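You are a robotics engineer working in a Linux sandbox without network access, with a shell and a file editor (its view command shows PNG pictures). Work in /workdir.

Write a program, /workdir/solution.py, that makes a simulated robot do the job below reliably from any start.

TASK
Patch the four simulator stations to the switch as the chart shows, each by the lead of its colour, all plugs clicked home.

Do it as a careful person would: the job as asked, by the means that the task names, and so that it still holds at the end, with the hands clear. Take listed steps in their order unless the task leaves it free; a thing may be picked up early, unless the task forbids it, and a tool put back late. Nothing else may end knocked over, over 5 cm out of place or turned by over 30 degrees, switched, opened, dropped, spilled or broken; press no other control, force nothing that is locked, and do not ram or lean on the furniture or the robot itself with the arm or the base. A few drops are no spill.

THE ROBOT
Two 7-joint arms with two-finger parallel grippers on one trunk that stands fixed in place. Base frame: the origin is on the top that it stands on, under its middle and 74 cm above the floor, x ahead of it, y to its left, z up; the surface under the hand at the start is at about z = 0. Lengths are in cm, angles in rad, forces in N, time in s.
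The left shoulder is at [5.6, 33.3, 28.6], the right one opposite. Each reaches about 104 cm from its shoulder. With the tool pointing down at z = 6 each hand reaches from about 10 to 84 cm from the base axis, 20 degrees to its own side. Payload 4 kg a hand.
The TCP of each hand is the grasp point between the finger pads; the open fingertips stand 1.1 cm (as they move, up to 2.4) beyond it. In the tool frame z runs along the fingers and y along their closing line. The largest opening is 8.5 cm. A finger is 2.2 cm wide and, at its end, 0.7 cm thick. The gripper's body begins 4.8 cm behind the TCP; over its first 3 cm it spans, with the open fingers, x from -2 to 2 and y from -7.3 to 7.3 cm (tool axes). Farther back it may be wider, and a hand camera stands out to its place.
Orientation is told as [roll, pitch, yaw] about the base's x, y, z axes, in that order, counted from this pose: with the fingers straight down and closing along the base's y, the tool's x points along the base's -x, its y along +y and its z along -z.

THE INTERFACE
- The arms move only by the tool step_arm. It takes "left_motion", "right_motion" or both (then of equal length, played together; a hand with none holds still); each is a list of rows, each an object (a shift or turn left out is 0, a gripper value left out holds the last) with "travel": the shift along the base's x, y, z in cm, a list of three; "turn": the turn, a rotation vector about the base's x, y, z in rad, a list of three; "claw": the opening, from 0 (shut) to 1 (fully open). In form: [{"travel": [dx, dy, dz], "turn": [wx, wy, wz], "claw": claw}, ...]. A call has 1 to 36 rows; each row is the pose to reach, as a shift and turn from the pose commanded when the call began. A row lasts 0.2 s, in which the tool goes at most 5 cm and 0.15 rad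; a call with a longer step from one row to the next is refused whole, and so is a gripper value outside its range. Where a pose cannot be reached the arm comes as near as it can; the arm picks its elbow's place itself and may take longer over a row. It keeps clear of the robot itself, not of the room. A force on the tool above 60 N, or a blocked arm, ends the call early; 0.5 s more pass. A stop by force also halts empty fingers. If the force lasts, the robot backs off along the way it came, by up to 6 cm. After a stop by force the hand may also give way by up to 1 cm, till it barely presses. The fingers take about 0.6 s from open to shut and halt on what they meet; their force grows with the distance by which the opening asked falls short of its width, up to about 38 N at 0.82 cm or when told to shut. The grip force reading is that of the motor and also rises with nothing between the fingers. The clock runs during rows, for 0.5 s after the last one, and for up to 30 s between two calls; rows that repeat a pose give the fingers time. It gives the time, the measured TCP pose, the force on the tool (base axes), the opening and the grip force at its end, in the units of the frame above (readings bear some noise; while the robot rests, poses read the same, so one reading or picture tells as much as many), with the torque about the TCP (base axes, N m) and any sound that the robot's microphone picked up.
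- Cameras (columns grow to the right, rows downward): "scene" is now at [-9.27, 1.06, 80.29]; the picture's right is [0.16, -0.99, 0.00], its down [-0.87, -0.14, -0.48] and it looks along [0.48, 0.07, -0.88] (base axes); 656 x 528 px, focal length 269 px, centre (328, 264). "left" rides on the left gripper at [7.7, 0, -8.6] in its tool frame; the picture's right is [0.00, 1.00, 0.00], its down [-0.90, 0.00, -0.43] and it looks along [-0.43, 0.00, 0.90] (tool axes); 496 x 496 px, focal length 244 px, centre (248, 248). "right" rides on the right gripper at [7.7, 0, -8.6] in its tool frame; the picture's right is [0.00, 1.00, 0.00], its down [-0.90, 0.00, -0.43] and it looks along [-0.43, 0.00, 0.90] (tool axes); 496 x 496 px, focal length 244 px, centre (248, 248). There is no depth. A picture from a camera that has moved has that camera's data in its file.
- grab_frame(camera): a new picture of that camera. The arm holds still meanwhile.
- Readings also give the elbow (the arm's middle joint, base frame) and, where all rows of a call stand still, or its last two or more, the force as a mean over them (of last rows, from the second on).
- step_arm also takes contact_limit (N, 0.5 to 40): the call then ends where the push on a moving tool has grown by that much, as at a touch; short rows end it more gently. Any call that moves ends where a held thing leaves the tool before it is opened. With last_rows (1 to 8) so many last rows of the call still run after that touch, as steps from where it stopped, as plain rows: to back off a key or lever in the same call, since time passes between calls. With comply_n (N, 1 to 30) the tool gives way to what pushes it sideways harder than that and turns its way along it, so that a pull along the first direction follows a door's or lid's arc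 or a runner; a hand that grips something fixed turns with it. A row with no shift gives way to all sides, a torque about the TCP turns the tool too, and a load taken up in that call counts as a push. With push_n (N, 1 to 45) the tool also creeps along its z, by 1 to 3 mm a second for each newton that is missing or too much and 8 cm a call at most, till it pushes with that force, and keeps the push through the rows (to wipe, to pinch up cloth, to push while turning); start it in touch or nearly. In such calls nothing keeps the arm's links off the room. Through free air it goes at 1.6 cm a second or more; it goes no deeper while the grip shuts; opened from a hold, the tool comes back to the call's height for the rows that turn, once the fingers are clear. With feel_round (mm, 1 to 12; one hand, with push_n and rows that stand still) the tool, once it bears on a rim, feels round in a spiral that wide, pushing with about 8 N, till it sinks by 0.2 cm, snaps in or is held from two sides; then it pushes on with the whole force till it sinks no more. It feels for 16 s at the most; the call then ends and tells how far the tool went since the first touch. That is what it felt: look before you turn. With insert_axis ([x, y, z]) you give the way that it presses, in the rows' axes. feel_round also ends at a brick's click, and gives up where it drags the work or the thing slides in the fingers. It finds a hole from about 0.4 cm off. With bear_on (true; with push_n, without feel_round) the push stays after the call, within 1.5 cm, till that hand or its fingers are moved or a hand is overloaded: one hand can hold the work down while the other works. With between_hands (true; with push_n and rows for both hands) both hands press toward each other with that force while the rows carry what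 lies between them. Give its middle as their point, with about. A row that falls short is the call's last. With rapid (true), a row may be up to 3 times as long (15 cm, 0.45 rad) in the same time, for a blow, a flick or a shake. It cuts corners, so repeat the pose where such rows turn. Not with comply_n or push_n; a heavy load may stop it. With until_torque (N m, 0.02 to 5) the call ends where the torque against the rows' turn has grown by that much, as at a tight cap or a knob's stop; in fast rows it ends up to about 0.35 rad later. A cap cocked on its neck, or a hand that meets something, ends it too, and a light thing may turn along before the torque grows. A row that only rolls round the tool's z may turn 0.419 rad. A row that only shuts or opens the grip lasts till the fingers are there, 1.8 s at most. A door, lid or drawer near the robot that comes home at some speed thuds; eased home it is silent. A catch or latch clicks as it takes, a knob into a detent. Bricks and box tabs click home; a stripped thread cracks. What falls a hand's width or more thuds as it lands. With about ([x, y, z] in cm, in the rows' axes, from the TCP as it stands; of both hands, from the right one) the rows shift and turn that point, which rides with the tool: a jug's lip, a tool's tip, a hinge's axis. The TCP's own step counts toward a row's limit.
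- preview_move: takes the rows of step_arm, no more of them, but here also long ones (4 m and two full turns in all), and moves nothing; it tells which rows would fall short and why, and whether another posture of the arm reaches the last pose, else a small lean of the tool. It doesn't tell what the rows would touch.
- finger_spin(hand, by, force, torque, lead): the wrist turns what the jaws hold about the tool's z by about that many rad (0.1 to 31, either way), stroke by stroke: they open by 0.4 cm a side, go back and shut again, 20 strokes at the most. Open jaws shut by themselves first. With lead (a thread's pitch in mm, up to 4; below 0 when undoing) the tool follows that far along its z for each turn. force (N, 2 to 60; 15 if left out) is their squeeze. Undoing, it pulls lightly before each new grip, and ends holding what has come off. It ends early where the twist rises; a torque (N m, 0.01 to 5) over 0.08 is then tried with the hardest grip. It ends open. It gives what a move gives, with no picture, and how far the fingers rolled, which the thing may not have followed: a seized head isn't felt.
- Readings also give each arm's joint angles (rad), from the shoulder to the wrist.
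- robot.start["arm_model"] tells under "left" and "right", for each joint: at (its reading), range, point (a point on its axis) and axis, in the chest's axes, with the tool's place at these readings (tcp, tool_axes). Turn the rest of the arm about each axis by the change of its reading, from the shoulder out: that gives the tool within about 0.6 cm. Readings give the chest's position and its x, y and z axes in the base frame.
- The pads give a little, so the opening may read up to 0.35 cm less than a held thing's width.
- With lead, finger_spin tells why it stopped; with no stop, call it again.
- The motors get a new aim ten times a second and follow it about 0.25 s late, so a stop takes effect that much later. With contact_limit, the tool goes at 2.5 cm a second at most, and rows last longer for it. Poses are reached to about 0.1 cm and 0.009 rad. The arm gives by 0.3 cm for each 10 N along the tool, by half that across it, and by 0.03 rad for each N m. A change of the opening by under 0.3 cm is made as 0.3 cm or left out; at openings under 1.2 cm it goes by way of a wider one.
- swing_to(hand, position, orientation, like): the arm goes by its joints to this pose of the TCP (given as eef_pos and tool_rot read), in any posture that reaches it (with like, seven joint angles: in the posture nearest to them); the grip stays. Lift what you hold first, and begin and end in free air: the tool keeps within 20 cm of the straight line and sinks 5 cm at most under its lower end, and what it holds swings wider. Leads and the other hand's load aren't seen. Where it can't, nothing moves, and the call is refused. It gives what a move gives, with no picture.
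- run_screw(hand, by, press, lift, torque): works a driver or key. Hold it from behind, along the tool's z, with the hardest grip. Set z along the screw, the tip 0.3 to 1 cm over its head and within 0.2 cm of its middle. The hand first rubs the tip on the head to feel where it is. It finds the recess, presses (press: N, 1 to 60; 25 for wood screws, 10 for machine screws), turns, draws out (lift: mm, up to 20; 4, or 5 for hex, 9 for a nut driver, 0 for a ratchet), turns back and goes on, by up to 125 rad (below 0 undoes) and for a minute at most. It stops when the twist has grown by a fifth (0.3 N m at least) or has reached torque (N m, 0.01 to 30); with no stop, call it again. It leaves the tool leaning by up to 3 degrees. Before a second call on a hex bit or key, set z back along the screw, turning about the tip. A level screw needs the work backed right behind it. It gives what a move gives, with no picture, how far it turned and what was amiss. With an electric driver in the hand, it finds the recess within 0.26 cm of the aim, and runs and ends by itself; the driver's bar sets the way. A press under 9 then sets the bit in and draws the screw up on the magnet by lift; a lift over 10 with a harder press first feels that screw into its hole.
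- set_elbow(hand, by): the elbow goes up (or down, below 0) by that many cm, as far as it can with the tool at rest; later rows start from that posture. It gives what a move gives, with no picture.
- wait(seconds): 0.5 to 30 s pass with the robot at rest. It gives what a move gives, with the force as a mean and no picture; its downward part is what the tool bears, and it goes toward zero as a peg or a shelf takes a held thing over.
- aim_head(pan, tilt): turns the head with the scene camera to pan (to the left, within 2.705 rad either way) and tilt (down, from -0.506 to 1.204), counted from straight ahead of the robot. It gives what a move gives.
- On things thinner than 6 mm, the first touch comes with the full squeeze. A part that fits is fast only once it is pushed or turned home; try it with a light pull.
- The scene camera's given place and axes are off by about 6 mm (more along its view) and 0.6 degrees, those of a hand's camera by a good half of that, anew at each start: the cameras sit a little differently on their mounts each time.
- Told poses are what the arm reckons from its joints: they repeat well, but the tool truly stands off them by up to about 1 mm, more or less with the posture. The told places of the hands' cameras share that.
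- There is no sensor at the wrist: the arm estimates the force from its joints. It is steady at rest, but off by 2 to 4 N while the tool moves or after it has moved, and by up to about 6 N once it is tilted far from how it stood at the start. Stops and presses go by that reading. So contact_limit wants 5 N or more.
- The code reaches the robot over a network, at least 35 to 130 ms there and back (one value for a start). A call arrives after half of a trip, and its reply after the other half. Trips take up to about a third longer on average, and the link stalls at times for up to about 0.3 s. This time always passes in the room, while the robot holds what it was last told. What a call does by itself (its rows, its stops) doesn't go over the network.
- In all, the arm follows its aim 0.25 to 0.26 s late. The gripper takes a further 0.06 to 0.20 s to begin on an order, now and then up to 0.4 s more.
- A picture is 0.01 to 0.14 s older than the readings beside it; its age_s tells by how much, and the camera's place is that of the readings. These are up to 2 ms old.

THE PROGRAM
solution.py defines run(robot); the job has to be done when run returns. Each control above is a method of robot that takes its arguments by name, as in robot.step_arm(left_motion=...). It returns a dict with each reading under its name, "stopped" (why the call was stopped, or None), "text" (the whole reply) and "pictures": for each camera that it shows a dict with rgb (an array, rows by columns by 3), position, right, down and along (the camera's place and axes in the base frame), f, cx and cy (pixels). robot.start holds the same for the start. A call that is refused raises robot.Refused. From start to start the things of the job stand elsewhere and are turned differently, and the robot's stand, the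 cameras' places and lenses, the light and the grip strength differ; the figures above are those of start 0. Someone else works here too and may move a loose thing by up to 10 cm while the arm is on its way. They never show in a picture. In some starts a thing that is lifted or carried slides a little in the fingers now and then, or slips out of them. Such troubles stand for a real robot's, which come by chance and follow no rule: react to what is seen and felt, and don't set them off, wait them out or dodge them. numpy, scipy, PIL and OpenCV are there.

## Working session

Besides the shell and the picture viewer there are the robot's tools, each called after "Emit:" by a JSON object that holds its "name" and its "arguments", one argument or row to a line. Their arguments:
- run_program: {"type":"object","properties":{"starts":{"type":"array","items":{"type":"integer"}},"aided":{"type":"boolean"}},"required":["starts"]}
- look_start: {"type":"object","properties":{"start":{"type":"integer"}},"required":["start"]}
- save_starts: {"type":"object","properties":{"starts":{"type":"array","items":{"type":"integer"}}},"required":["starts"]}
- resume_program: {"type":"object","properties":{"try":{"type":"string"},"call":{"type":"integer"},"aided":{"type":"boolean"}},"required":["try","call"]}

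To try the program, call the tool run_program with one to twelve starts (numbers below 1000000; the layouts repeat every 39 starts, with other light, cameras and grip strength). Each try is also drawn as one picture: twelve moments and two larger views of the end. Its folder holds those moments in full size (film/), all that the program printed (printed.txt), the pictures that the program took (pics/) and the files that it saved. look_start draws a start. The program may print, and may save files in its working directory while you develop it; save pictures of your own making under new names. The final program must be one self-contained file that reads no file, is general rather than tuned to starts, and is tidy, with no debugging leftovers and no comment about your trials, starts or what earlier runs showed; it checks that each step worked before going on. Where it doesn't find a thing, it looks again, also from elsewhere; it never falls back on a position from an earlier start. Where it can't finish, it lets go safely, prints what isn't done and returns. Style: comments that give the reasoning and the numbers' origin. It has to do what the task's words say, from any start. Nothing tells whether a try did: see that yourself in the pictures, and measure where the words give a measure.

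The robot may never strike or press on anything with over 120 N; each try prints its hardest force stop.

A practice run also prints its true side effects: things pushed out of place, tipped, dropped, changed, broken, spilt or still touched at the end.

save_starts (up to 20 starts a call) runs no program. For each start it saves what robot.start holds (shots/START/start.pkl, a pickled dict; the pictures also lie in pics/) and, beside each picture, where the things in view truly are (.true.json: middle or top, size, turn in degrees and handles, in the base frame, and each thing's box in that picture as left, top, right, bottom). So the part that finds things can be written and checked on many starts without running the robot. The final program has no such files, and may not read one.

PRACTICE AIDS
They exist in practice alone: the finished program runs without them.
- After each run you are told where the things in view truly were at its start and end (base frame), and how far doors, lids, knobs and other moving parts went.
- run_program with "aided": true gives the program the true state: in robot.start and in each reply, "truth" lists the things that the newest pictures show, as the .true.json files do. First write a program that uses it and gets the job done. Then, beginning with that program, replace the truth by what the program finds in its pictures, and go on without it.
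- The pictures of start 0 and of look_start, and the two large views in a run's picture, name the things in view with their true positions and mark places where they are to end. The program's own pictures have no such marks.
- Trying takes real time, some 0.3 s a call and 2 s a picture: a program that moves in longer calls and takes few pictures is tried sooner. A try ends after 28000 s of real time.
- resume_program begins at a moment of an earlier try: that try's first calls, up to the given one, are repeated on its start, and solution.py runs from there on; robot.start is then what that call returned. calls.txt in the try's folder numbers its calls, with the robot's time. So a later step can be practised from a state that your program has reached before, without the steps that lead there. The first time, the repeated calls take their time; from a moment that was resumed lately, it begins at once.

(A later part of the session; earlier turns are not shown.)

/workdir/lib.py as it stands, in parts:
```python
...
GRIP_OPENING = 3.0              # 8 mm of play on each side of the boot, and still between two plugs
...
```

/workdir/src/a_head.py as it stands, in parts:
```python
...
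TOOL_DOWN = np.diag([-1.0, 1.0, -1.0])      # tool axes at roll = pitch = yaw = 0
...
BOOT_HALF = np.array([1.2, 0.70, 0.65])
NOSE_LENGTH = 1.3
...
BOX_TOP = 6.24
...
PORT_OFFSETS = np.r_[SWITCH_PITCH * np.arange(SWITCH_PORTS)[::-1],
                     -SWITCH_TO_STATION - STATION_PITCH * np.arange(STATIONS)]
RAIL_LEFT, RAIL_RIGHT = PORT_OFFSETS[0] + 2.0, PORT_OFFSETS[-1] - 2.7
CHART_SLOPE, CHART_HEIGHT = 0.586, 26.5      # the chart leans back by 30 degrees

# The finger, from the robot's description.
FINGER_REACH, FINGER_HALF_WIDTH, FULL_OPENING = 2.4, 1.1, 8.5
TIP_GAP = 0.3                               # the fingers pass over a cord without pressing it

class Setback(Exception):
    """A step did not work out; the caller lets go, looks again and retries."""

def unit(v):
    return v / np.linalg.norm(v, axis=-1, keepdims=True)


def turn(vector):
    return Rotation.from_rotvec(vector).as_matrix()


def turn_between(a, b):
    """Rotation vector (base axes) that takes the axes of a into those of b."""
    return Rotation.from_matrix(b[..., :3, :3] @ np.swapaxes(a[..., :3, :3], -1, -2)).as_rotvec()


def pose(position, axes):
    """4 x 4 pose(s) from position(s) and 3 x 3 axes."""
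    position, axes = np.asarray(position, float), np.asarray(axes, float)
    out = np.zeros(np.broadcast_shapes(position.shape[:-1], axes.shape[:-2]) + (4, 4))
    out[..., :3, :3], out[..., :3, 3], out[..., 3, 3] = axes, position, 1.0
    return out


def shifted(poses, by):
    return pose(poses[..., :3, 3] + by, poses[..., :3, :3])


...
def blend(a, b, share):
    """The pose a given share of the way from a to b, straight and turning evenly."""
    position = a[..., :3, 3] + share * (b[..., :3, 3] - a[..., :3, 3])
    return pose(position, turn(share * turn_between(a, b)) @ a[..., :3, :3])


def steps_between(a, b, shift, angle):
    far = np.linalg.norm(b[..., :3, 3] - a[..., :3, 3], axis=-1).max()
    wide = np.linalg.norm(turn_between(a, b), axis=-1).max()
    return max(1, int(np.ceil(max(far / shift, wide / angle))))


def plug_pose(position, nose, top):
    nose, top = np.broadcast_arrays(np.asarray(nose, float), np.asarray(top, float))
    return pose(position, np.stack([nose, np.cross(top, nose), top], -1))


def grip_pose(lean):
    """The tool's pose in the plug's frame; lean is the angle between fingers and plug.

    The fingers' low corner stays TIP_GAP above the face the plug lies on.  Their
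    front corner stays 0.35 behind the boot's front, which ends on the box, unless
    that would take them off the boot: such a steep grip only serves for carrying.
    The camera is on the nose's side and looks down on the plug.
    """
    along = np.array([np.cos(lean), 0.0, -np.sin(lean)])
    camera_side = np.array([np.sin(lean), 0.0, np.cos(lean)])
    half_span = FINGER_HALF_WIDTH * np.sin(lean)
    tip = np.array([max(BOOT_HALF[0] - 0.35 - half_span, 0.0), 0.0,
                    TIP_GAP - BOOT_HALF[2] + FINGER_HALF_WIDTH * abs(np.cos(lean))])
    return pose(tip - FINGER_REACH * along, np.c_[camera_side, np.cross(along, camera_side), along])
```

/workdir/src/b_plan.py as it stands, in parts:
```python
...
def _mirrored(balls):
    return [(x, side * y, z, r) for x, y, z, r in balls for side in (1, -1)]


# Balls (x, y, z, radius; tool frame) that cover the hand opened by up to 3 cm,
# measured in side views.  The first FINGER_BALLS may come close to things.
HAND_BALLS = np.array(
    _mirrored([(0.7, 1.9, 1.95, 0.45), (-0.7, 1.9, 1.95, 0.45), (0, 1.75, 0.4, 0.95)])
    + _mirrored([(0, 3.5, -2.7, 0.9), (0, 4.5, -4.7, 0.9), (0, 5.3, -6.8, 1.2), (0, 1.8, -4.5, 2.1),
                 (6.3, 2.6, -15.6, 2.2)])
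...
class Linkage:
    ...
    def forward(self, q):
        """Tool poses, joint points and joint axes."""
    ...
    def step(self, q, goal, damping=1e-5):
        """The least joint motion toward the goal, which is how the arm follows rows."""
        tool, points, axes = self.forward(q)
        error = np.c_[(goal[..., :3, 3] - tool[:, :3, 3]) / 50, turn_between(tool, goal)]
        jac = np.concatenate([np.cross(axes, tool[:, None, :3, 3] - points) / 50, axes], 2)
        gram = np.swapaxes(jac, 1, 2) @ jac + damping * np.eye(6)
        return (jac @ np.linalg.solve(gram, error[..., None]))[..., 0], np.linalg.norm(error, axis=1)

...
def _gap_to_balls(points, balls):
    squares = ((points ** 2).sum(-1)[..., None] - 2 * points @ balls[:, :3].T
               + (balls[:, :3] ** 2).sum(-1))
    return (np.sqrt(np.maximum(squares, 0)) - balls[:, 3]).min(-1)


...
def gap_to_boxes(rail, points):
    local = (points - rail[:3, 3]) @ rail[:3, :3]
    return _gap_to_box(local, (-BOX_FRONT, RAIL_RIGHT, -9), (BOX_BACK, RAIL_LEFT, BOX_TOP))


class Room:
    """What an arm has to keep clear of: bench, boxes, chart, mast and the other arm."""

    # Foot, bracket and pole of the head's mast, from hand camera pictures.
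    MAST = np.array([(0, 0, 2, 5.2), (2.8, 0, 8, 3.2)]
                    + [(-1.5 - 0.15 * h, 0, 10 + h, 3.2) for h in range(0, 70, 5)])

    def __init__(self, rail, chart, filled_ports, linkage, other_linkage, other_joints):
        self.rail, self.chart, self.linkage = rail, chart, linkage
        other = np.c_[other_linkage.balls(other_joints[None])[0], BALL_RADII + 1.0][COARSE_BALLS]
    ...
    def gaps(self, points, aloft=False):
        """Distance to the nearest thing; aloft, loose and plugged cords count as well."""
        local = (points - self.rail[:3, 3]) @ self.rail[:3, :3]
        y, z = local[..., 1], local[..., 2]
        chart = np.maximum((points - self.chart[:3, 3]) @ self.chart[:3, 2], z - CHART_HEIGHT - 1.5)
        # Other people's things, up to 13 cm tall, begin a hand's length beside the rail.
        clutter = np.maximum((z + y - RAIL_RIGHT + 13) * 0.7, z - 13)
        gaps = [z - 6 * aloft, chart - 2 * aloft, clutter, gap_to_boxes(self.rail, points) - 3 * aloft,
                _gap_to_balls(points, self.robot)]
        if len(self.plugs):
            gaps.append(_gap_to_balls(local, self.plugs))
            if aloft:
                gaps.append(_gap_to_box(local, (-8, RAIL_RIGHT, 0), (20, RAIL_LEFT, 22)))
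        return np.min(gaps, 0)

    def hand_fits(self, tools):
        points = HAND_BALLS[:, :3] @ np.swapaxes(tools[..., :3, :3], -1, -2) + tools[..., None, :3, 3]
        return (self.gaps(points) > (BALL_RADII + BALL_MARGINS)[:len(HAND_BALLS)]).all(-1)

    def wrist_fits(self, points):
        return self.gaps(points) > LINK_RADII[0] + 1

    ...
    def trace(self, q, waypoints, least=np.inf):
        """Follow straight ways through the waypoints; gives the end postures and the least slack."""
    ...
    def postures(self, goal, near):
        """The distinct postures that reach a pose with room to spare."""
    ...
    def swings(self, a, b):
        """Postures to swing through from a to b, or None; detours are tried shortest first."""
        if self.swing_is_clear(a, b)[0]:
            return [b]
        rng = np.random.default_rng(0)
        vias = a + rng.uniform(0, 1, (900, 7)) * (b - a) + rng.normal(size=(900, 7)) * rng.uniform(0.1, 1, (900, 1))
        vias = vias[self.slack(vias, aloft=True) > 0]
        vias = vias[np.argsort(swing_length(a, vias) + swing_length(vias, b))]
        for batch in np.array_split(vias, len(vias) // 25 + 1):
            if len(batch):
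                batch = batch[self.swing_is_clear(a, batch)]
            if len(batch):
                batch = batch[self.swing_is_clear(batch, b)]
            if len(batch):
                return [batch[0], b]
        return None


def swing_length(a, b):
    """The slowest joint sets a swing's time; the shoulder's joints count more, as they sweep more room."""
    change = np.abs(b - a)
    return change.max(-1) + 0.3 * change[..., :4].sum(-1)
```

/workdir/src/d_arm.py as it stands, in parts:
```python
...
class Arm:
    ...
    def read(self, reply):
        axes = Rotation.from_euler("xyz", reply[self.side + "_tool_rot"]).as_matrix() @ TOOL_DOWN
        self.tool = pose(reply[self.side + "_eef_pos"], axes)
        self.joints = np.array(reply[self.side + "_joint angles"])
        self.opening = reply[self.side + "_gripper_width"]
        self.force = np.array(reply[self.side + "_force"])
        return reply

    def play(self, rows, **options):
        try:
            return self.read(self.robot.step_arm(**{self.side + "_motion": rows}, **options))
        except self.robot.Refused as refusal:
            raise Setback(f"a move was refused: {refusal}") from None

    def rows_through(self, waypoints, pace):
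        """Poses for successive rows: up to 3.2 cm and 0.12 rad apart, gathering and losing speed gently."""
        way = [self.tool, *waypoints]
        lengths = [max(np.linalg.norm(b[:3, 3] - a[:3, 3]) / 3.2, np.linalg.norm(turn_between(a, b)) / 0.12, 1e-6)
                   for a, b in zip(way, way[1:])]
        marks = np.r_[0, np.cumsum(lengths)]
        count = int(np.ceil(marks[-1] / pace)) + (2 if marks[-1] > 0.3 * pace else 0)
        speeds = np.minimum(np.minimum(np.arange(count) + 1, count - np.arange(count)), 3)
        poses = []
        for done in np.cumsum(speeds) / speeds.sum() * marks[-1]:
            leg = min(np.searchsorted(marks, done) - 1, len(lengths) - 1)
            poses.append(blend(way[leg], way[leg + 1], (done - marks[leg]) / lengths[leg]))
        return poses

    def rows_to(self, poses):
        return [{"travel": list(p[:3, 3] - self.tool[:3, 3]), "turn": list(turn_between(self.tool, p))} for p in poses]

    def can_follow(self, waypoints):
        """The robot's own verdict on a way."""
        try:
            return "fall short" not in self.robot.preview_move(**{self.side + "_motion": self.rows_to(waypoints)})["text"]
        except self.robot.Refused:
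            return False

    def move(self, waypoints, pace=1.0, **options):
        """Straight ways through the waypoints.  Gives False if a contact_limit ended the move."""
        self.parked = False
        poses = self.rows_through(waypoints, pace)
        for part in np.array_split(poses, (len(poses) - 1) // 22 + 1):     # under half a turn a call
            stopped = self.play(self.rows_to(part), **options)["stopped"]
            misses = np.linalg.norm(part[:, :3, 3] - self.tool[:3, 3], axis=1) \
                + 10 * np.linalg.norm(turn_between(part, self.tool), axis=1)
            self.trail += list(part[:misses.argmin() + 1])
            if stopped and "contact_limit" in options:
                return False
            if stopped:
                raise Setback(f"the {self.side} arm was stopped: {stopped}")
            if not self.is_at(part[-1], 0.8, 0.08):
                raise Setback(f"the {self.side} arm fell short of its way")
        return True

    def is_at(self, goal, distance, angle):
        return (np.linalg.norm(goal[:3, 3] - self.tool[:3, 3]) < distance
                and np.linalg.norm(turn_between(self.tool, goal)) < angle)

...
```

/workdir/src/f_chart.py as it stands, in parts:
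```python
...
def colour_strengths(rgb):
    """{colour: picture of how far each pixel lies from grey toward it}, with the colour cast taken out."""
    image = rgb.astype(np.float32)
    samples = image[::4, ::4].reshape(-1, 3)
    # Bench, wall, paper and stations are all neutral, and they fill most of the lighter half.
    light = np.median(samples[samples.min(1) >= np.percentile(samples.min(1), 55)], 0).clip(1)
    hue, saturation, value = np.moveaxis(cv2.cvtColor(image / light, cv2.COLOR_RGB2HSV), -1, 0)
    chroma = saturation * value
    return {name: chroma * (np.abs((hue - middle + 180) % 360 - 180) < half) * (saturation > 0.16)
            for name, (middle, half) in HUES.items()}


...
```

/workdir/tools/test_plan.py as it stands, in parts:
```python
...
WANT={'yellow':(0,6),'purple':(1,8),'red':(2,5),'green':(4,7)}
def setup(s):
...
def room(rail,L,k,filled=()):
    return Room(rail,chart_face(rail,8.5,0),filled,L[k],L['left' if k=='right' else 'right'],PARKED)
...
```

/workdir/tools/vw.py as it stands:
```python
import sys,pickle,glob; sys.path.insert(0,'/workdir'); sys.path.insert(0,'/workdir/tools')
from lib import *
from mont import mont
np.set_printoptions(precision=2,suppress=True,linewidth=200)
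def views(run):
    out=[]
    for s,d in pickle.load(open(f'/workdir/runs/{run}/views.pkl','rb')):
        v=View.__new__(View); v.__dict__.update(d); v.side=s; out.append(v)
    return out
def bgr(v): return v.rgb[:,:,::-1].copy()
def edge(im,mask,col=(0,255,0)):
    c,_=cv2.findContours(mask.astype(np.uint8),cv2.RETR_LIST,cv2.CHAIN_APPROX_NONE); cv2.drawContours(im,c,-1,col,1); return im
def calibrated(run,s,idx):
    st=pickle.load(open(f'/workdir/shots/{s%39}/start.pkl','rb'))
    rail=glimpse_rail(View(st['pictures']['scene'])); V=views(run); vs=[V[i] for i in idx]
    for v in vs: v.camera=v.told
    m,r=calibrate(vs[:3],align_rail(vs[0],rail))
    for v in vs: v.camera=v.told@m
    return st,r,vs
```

View /workdir/v/a.png

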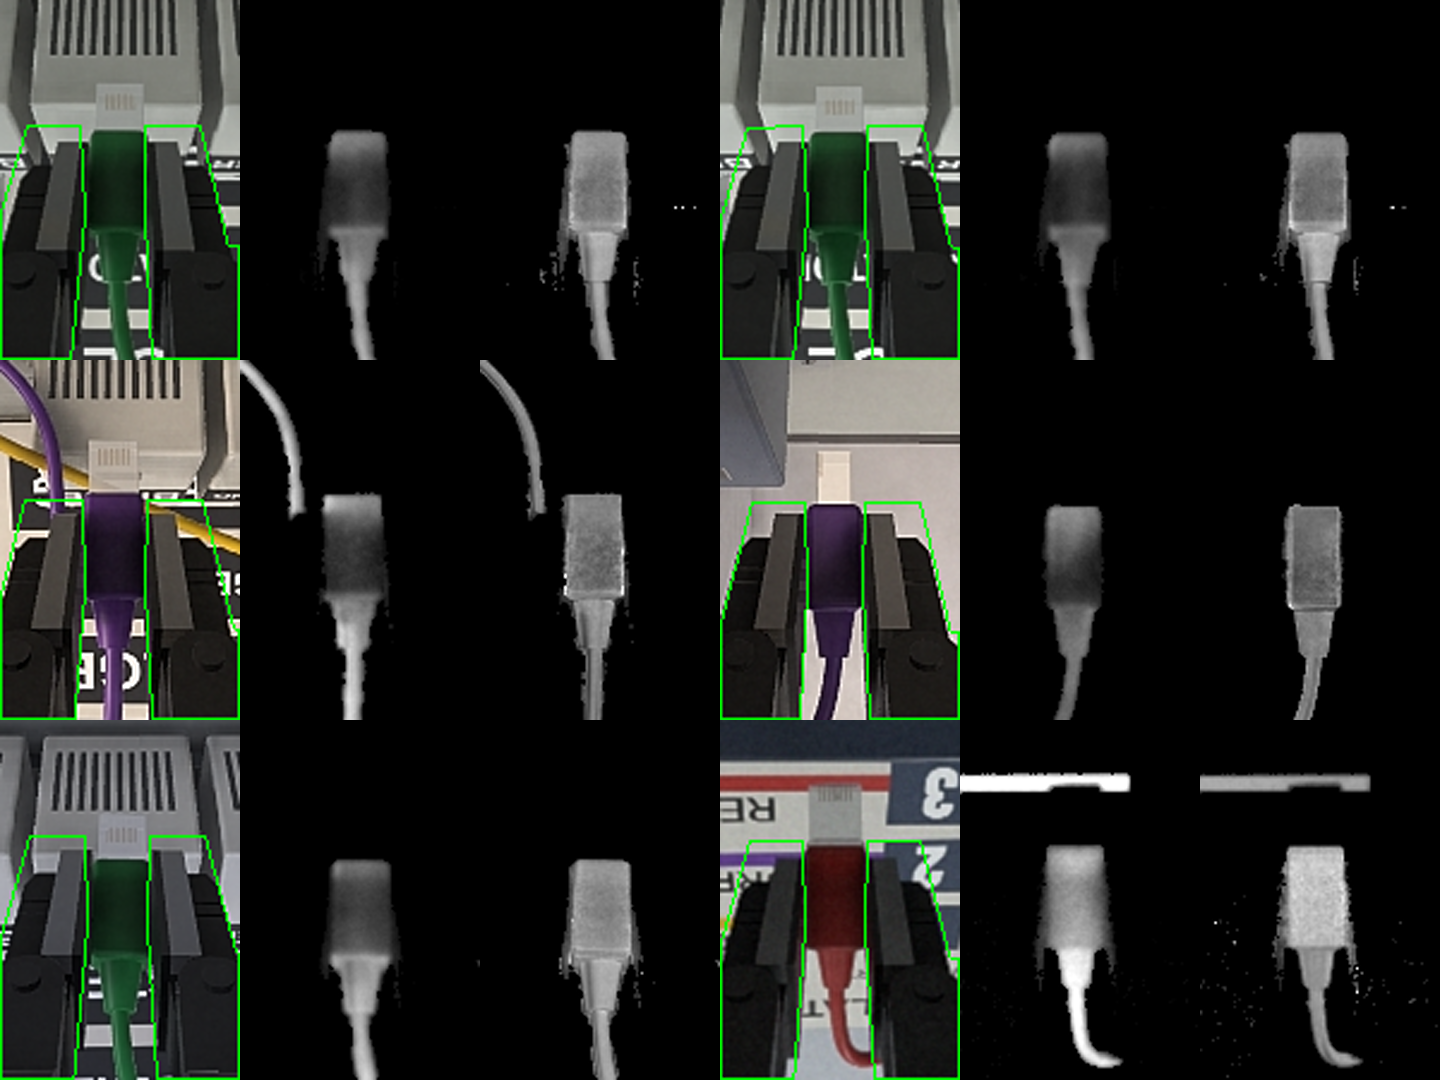

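```bash
cd /workdir && mkdir -p old && cp -r src old/src_013 && python - <<'E'
import re
def sub(path, old, new, count=1):
    s=open(path).read(); assert old in s, (path, old); open(path,'w').write(s.replace(old,new,count))

# ---- head
p='src/a_head.py'
sub(p,'''    The camera is on the nose's side and looks down on the plug.
    """
    along = np.array([np.cos(lean), 0.0, -np.sin(lean)])
    camera_side = np.array([np.sin(lean), 0.0, np.cos(lean)])
    half_span = FINGER_HALF_WIDTH * np.sin(lean)
    tip = np.array([max(BOOT_HALF[0] - 0.35 - half_span, 0.0), 0.0,
                    TIP_GAP - BOOT_HALF[2] + FINGER_HALF_WIDTH * abs(np.cos(lean))])
''','''    The camera is on the nose's side; a lean below 0 has it on the cord's side.
    """
    sine, cosine = abs(np.sin(lean)), np.cos(lean)
    along, camera_side = np.array([cosine, 0.0, -sine]), np.sign(lean) * np.array([sine, 0.0, cosine])
    tip = np.array([max(BOOT_HALF[0] - 0.35 - FINGER_HALF_WIDTH * sine, 0.0), 0.0,
                    TIP_GAP - BOOT_HALF[2] + FINGER_HALF_WIDTH * abs(cosine)])
''')
sub(p,"CHART_SLOPE, CHART_HEIGHT = 0.586, 26.5      # the chart leans back by 30 degrees",
"CHART_SLOPE, CHART_HEIGHT = 0.586, 26.5     # the chart leans back by 30 degrees\nWALL_BEHIND = 28.0                          # the wall begins behind the chart's rear foot")
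sub(p,"TIP_GAP = 0.3 ","GRIP_OPENING = 2.4                          # 5 mm of play on each side of the boot\nTIP_GAP = 0.33")
sub(p,'''

def unit(v):''','''

class Touch(Setback):
    """A guarded move has met something."""


def unit(v):''')

# ---- plan
p='src/b_plan.py'
sub(p,"cover the hand opened by up to 3 cm,","cover the hand at GRIP_OPENING,")
sub(p,"_mirrored([(0.7, 1.9, 1.95, 0.45), (-0.7, 1.9, 1.95, 0.45), (0, 1.75, 0.4, 0.95)])","_mirrored([(0.7, 1.6, 1.95, 0.45), (-0.7, 1.6, 1.95, 0.45), (0, 1.55, 0.4, 0.95)])")
sub(p,"(0, 3.5, -2.7, 0.9), (0, 4.5, -4.7, 0.9)","(0, 3.3, -2.7, 0.9), (0, 4.3, -4.7, 0.9)")
sub(p,"bench, boxes, chart, mast and the other arm","bench, boxes, chart, wall, mast and the other arm")
sub(p,'''gaps = [z - 6 * aloft, chart - 2 * aloft, clutter, gap_to_boxes(self.rail, points) - 3 * aloft,
                _gap_to_balls(points, self.robot)]''','''wall = self.rail[0, 3] + WALL_BEHIND - points[..., 0]
        gaps = [z - 6 * aloft, chart - 2 * aloft, wall, clutter, gap_to_boxes(self.rail, points) - 3 * aloft,
                _gap_to_balls(points, self.robot)]''')
sub(p,'''        vias = vias[np.argsort(swing_length(a, vias) + swing_length(vias, b))]
''','''        tips = self.linkage.forward(np.vstack([a, b, vias]))[0][:, :3, 3]
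        detours = np.linalg.norm(tips[2:, None] - tips[:2], axis=2).sum(1)
        vias = vias[np.argsort(swing_length(a, vias) + swing_length(vias, b) + 0.03 * detours)]
''')

# ---- colours
p='src/f_chart.py'
sub(p,'''    chroma = saturation * value
''','''    # Chroma mixes evenly at an edge; in the shade, as between the fingers, it is made up for the lost light.
    chroma = saturation * value * 0.45 / np.clip(value, 0.2, 0.45)
''')

# ---- arm
p='src/d_arm.py'
s=open(p).read()
a=s.index("    def rows_through"); b=s.index("    def is_at")
s=s[:a]+'''    def rows_through(self, waypoints, pace):
        """Poses for successive rows, gathering and losing speed gently.

        A row goes up to 3.2 cm and 0.12 rad.  No joint turns by over 0.17 rad in one:
        at about 0.21 it lags, and the elbow leaves the way that was checked.
        """
        way, lengths, q = [self.tool], [], self.joints[None]
        for start, end in zip([self.tool, *waypoints], waypoints):
            count = steps_between(start, end, 3.2, 0.12)
            for k in range(1, count + 1):
                last, goal = way[-1], blend(start, end, k / count)
                change = self.linkage.step(q, goal, 1e-3)[0] - self.linkage.step(q, last, 1e-3)[0]
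                q = q + self.linkage.step(q, goal, 1e-3)[0]
                way.append(goal)
                lengths.append(max(np.linalg.norm(goal[:3, 3] - last[:3, 3]) / 3.2, np.abs(change).max() / 0.17,
                                   np.linalg.norm(turn_between(last, goal)) / 0.12, 1e-6))
        marks = np.r_[0, np.cumsum(lengths)]
        count = int(np.ceil(marks[-1] / pace)) + (2 if marks[-1] > 0.3 * pace else 0)
        speeds = np.minimum(np.minimum(np.arange(count) + 1, count - np.arange(count)), 3)
        poses = []
        for done in np.cumsum(speeds) / speeds.sum() * marks[-1]:
            leg = min(np.searchsorted(marks, done) - 1, len(lengths) - 1)
            poses.append(blend(way[leg], way[leg + 1], (done - marks[leg]) / lengths[leg]))
        return np.array(poses)

    def rows_to(self, poses):
        return [{"travel": list(p[:3, 3] - self.tool[:3, 3]), "turn": list(turn_between(self.tool, p))} for p in poses]

    def can_follow(self, waypoints):
        """The robot's own verdict on a way."""
        try:
            return "fall short" not in self.robot.preview_move(**{self.side + "_motion": self.rows_to(waypoints)})["text"]
        except self.robot.Refused:
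            return False

    def move(self, waypoints, pace=1.0, **options):
        """Straight ways through the waypoints.  Raises Touch where a contact_limit ends the move."""
        self.parked = False
        poses, opening = self.rows_through(waypoints, pace), self.opening
        while len(poses):
            part = poses[:24]                           # under half a turn a call
            stopped = self.play(self.rows_to(part), **options)["stopped"]
            misses = (np.linalg.norm(part[:, :3, 3] - self.tool[:3, 3], axis=1)
                      + 10 * np.linalg.norm(turn_between(part, self.tool), axis=1))
            done = misses.argmin() + 1 if stopped else len(part)
            self.trail += list(poses[:done])
            poses = poses[done:]
            if stopped and "left the tool" in stopped and self.opening > opening - 0.1:
                continue                                # the fingers still hold: it was a cord that they had brushed
            if stopped:
                raise (Touch if "as was asked" in stopped else Setback)(f"the {self.side} arm was {stopped}")
            if not self.is_at(part[-1], 0.8, 0.08):
                raise Setback(f"the {self.side} arm fell short of its way")

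    def feels_something(self, waypoints, force):
        """Move till the end, or till the force has grown by so much; tells which."""
        try:
            self.move(waypoints, contact_limit=force)
        except Touch:
            return True
        return False

'''+s[b:]
open(p,'w').write(s)
E
cat > src/c_route.py <<'E'

# ---------------------------------------------------------------- routes of a plug

SEATED_HEIGHT = BOX_TOP + BOOT_HALF[0]                  # of the boot's middle
CARRY_HEIGHT = SEATED_HEIGHT + NOSE_LENGTH + 0.35       # the nose just clears the boxes
# Leans of the fingers from the plug's axis (see grip_pose), the best first.  A flatter hand meets
# the bench when it takes the plug; a steeper one meets it, or the boxes, when it plugs in.
PLUGGING_LEANS = np.radians([54, 46, 62, 38, -54, 70, -62, 30, -48, 24])
CARRYING_LEANS = np.radians([80, 62, 100, -80, 48, 118, 34])

# A route: the posture over the plug, the plug's frame and the lean of the grip, the frame's pose at
# the goal, the kind of way there (see carry), and for a port its number and the level run before it.
Route = namedtuple("Route", "cost posture frame lean goal way port run_in")


def _heading_and_tilt(tools):
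    axes = tools[..., :3, :3] @ TOOL_DOWN
    quaternion = Rotation.from_matrix(axes).as_quat()
    heading = 2 * np.arctan2(quaternion[..., 2:3], quaternion[..., 3:])
    return heading, Rotation.from_matrix(turn(-heading * Z) @ axes).as_rotvec()


def swivel_between(a, b, near=0.0):
    """The hand's turn about the vertical from a to b; of the possible ones, that nearest to the one given."""
    change = (_heading_and_tilt(b)[0] - _heading_and_tilt(a)[0])[..., 0]
    return near + (change - near + np.pi) % (2 * np.pi) - np.pi


def carry(a, b, way):
    """Tool poses from a to b on a straight line.

    The way is two numbers: about how far the hand swivels, and how much its tilting
    comes before (above 0) or after its swivelling, which steers round a straight wrist.
    """
    (heading, tilt), (_, end_tilt) = _heading_and_tilt(a), _heading_and_tilt(b)
    swivel, haste = swivel_between(a, b, way[..., 0])[..., None], way[..., 1:]
    return [pose(a[..., :3, 3] + share * (b[..., :3, 3] - a[..., :3, 3]),
                 turn((heading + (share - early) * swivel) * Z) @ turn(tilt + (share + early) * (end_tilt - tilt)) @ TOOL_DOWN)
            for share in (0.2, 0.4, 0.6, 0.8, 1.0) for early in [haste * share * (1 - share)]]


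def grip_frames(plug):
    """The plug's frame for each way that the hand could come at it, the best first."""
    frames = []
    for quarter in range(4):
        axes = plug[:3, :3] @ turn(quarter * np.pi / 2 * X)
        roll = np.arctan2(axes[2, 1], axes[2, 2])
        if abs(axes[2, 0]) > 0.9:                       # standing: any face will do
            frames.append((0.0, pose(plug[:3, 3], axes)))
            continue
        # Closing fingers mostly turn the plug flat between them, so the hand need not match its roll:
        # it follows as far as it stays clear of the bench, or rolls to keep its knuckles off a box.
        for hand_roll in (np.clip(roll, -0.3, 0.3), -0.13, 0.13, -0.26, 0.26, -0.42, 0.42):
            if abs(hand_roll - roll) < 0.8:
                frames.append((0.5 * abs(hand_roll) + abs(hand_roll - roll),
                               pose(plug[:3, 3], axes @ turn((hand_roll - roll) * X))))
    return [frame for _, frame in sorted(frames, key=lambda item: item[0])]


def off_bench(tool):
    """The same pose, raised if a corner of the open fingers would meet the bench."""
    corners = np.array([(x, y, FINGER_REACH) for x in (-FINGER_HALF_WIDTH, FINGER_HALF_WIDTH) for y in (-1.6, 1.6)])
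    lowest = (corners @ tool[2, :3]).min() + tool[2, 3]
    return shifted(tool, max(0.0, 0.12 - lowest) * Z)


def grasp_pose(frame, lean):
    return off_bench(frame @ grip_pose(lean))


def followed(frame, plug):
    """A grip's frame moved onto a newer sighting of its plug, keeping the hand's roll."""
    return pose(plug[:3, 3], turn(np.cross(frame[:3, 0], plug[:3, 0])) @ frame[:3, :3])


def raised(tools, plugs):
    """The same poses with the plug at carrying height."""
    return shifted(tools, np.maximum(CARRY_HEIGHT - plugs[..., 2:3, 3], 4.0) * Z)


def is_wide_grip(frame, plug):
    """Do fingers that close along the frame's y take the plug across its wide side?"""
    return abs(frame[:3, 1] @ plug[:3, 1]) > np.sqrt(0.5)


def seat_poses(rail, port, wide_grip):
    """Poses of the gripped plug's frame in a port; the port's wide side lies along the row."""
    tops = [-X, X] if wide_grip else [-Y, Y]
    return [rail @ plug_pose([0, PORT_OFFSETS[port], SEATED_HEIGHT], -Z, top) for top in tops]


def docking_way(seated_tool, run_in):
    """In front of the port, over it, in it, and drawn back.

    The plug comes in level from the front, under the arches of other leads;
    its nose sweeps away a cord that lies on the port.
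    """
    over = shifted(seated_tool, (CARRY_HEIGHT - SEATED_HEIGHT) * Z)
    return shifted(over, -run_in * X), over, seated_tool, shifted(seated_tool, -4.5 * seated_tool[:3, 2])


class Chains:
    """Many trial motions at once: each has a posture, the pose it stands at, its slack, cost and choices."""

    def __init__(self, **columns):
        self.__dict__.update(columns)

    @classmethod
    def starting(cls, postures, tool, costs):
        count = len(postures)
        return cls(q=postures, first=postures, number=np.arange(count), cost=costs + np.zeros(count),
                   tool=np.tile(tool, (count, 1, 1)), slack=np.full(count, np.inf))

    def __len__(self):
        return len(self.q)

    def where(self, index, **more):
        return Chains(**{**{name: column[index] for name, column in vars(self).items()}, **more})

    def follow(self, room, waypoints):
        """The chains that get through the waypoints."""
        q, slack = room.trace(self.q, waypoints, self.slack)
        alive = slack > 0
        return self.where(alive, q=q[alive], slack=slack[alive],
                          tool=np.broadcast_to(waypoints[-1], self.tool.shape)[alive])

    def carried(self, room, waypoints):
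        """The chains that get to the first waypoint by some way, and through the rest; the best first."""
        index, ways = [], []
        for i, short in enumerate(swivel_between(self.tool, waypoints[0])):
            swivels = [short, short - np.copysign(2 * np.pi, short)][:1 + (abs(short) > 1.4)]
            ways += product(swivels, (0.0, 0.7, -0.7))
            index += [i] * (len(ways) - len(index))
        ways = np.array(ways)
        going = self.where(index, way=ways, cost=self.cost[index] + np.abs(ways) @ [0.8, 0.5])
        going = going.follow(room, carry(going.tool, waypoints[0], ways) + list(waypoints[1:]))
        going.cost = going.cost + 1.5 * np.maximum(2.0 - going.slack, 0)
        return going.where(np.argsort(going.cost))


class RoutePlanner:
    """Finds a grip and postures in which one arm can take a plug all the way to its goal."""

    def __init__(self, room, joints):
        self.room, self.joints = room, joints

    def may_reach(self, tools):
        """A quick test: the wrist, 31 cm behind the TCP, between elbow folded and elbow stretched."""
        wrist = tools[..., :3, 3] - 31 * tools[..., :3, 2]
        far = np.linalg.norm(wrist - self.room.linkage.points[1], axis=-1)
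        return (far > 25) & (far < 72.5) & self.room.hand_fits(tools) & self.room.wrist_fits(wrist)

    def lift(self, plug, lean):
        """The grip's frame and the chains that have lifted the plug with this lean; or None."""
        frames = grip_frames(plug)
        grasps = np.array([grasp_pose(frame, lean) for frame in frames]).reshape(-1, 4, 4)
        for i in np.flatnonzero((grasps[:, 2, 2] < -0.35) & self.may_reach(grasps))[:2]:
            above = raised(grasps[i], frames[i])
            q = self.room.postures(above, self.joints)
            askew = np.sort(np.abs(frames[i][:3, 1] @ plug[:3, 1:3]))[0]
            chains = Chains.starting(q, above, 0.6 * swing_length(self.joints, q) + 12 * askew)
            chains = chains.follow(self.room, [grasps[i], above])
            if len(chains):
                return frames[i], chains
        return None

    def dock(self, chains, frame, lean, port, wide_grip):
        """{a chain's number: its best Route into the port}."""
        routes = {}
        for seat, run_in in product(seat_poses(self.room.rail, port, wide_grip), (4.0, 1.0)):
            waypoints = np.array(docking_way(seat @ grip_pose(lean), run_in))
            open_chains = chains.where(~np.isin(chains.number, list(routes)))
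            if len(open_chains) and self.may_reach(waypoints).all():
                done = open_chains.carried(self.room, waypoints)
                for cost, number, first, way in zip(done.cost, done.number, done.first, done.way):
                    routes.setdefault(number, Route(cost + (run_in < 2), first, frame, lean, seat, way, port, run_in))
        return routes

    def to_port(self, plug, lean, ports, doubt):
        """The best Route with this lean into one of the ports ({port: its cost}); or None.

        The plug may lie on its other face than it seems to; a posture that
        has no way for that case costs the doubt more.
        """
        frame, chains = self.lift(plug, lean) or (None, None)
        routes = []
        for port, cost in ports.items() if chains else ():
            wide_grip = is_wide_grip(frame, plug)
            likely = self.dock(chains, frame, lean, port, wide_grip)
            other = self.dock(chains, frame, lean, port, not wide_grip) if doubt else {}
            routes += [route._replace(cost=route.cost + cost + doubt * (number not in other))
                       for number, route in likely.items()]
            routes += [route._replace(cost=route.cost + cost + 3 * doubt) for route in other.values()]
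        return min(routes, key=lambda route: route.cost, default=None)

    def onward(self, tool, frame, lean, port, wide_grip):
        """The Route into the port for a plug that is in the fingers; or None."""
        chains = Chains.starting(self.joints[None], tool, 0.0).follow(self.room, [raised(tool, frame)])
        return self.dock(chains, frame, lean, port, wide_grip).get(0)

    def to_spot(self, frame, chains, lean, spot):
        """The Route by which one of the chains lays the plug on a spot of the bench; or None."""
        goal = grasp_pose(spot, lean)
        done = chains.carried(self.room, [raised(goal, spot), goal]) if self.may_reach(goal) else ()
        return Route(done.cost[0], done.first[0], frame, lean, spot, done.way[0], None, None) if len(done) else None
E
cat > tools/t15.py <<'E'
from vw import *
import time
from test_plan import setup, room, WANT
for s in eval(sys.argv[1]):
    st,rail,L,plugs=setup(s)
    order=['red','yellow','green','purple']
    for i,c in enumerate(order):
      P=max([P for k,P in plugs if k==c],key=lambda P:P[0,3])
      filled=[p for k in order[:i] for p in WANT[k]]
      out=[]; t=time.time()
      for k in L:
        pl=RoutePlanner(room(rail,L,k,filled),np.array(st[k+'_joint angles']))
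        for lean in PLUGGING_LEANS:
            r=pl.to_port(P,lean,{p:0 for p in WANT[c]},2.0)
            if r: out.append('%s%.0f>%d:%.1f%s'%(k[0],np.degrees(lean),r.port,r.cost,'' if abs(r.frame[2,1])<.01 else '(%.2f)'%r.frame[2,1]))
      print(s,c,(P[:2,3]-rail[:2,3]).round(1),' '.join(out),'%.1fs'%(time.time()-t),flush=True)
E
tools/build.sh && cd tools && python t15.py '[0,13,27]'
```

```text
0 red [-7.5  3.2] l46>5:6.4(0.13) l62>5:5.8 l70>5:7.0 l-62>5:5.9 l-48>5:7.8(0.13) l24>5:11.3(0.41) r54>5:14.1(0.26) r62>2:8.9 r-54>2:13.3(0.26) r70>2:8.2 r-62>5:6.0 3.7s
0 yellow [ -7.3 -13.1] l54>6:8.9(-0.13) l46>6:7.6(-0.13) l62>6:8.6(-0.13) l38>6:12.7(-0.26) l-54>6:6.6(-0.13) l70>6:7.8 l-62>6:10.1(-0.13) l-48>6:7.2(-0.13) r54>6:7.1(-0.13) r62>6:8.4(-0.13) r-54>6:7.9(-0.13) r70>6:7.4 r-62>6:8.1(-0.13) r-48>6:10.3(-0.13) 4.2s
0 green [-16.2   3.3] l54>7:12.1(-0.41) l62>7:11.4(-0.41) l-54>7:11.8(-0.41) l-62>7:12.3(-0.41) r54>4:8.4 r62>4:6.8 r-54>4:6.5 r70>4:7.8 r-62>4:6.6 2.7s
0 purple [-11.   -7.5] l54>8:6.2 l46>8:6.6 l62>8:5.3 l38>8:8.9 l-54>8:3.8 l70>8:5.0 l-62>8:6.9 l30>1:10.0(-0.13) l-48>8:4.2 r54>1:6.9 r46>1:5.5 r62>1:7.3 r38>1:3.9 r-54>1:7.3 r70>1:7.5 r-62>1:8.1 r30>1:4.1 r-48>1:4.8 r24>1:4.0 6.6s
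13 red [-6.  -1.4] r-54>2:13.0(0.26) r70>2:8.8(0.26) r-62>2:13.6(0.26) 0.6s
13 yellow [ -9.  -14.7] l54>6:15.5 l46>6:8.6 l38>6:7.4(-0.13) l-54>0:12.4 l30>0:7.1(-0.13) l-48>6:11.3 1.9s
13 green [-17.4  -0.8] r62>4:4.0 r-54>7:12.3 r70>4:5.0 r-62>4:5.5 0.8s
13 purple [-19.2  -9.9] l54>8:7.8 l46>8:5.2 l38>8:4.5 l-54>8:5.2 l30>8:5.0 l-48>8:3.1 l24>8:6.5 r38>8:13.1(0.26) r-54>8:12.3(0.13) r30>1:9.6(0.26) r-48>8:12.7(0.13) 3.3s
27 red [-5.9  7.4] r70>2:8.9(0.26) r-62>2:8.3(0.26) 0.5s
27 yellow [-6.2 -9.4] l54>6:7.9(-0.13) l46>6:7.6(-0.26) l62>0:13.2(-0.13) l38>6:8.3(-0.26) l-54>6:7.2(-0.13) l70>0:13.4(-0.13) l-62>0:13.1(-0.13) l30>6:10.2(-0.41) l-48>6:7.8(-0.26) l24>6:17.6(-0.41) r-62>6:14.4(-0.13) 2.5s
27 green [-16.9   1.2] r54>4:13.4(-0.13) r62>4:6.7 r-54>4:8.5(-0.13) r70>4:5.4 r-62>4:8.2 1.3s
27 purple [-18.   -8.9] l54>8:3.9 l46>8:3.8 l62>8:4.0 l38>8:3.2 l-54>8:3.4 l70>8:4.2 l-62>8:5.3 l30>8:6.9 l-48>8:3.2 r54>8:13.3 r46>1:7.9 r62>8:12.5 r38>1:4.8 r-54>8:11.0 r70>1:7.2 r-62>8:13.1 r30>1:4.7 r-48>8:10.9 r24>1:4.4 3.6s
```

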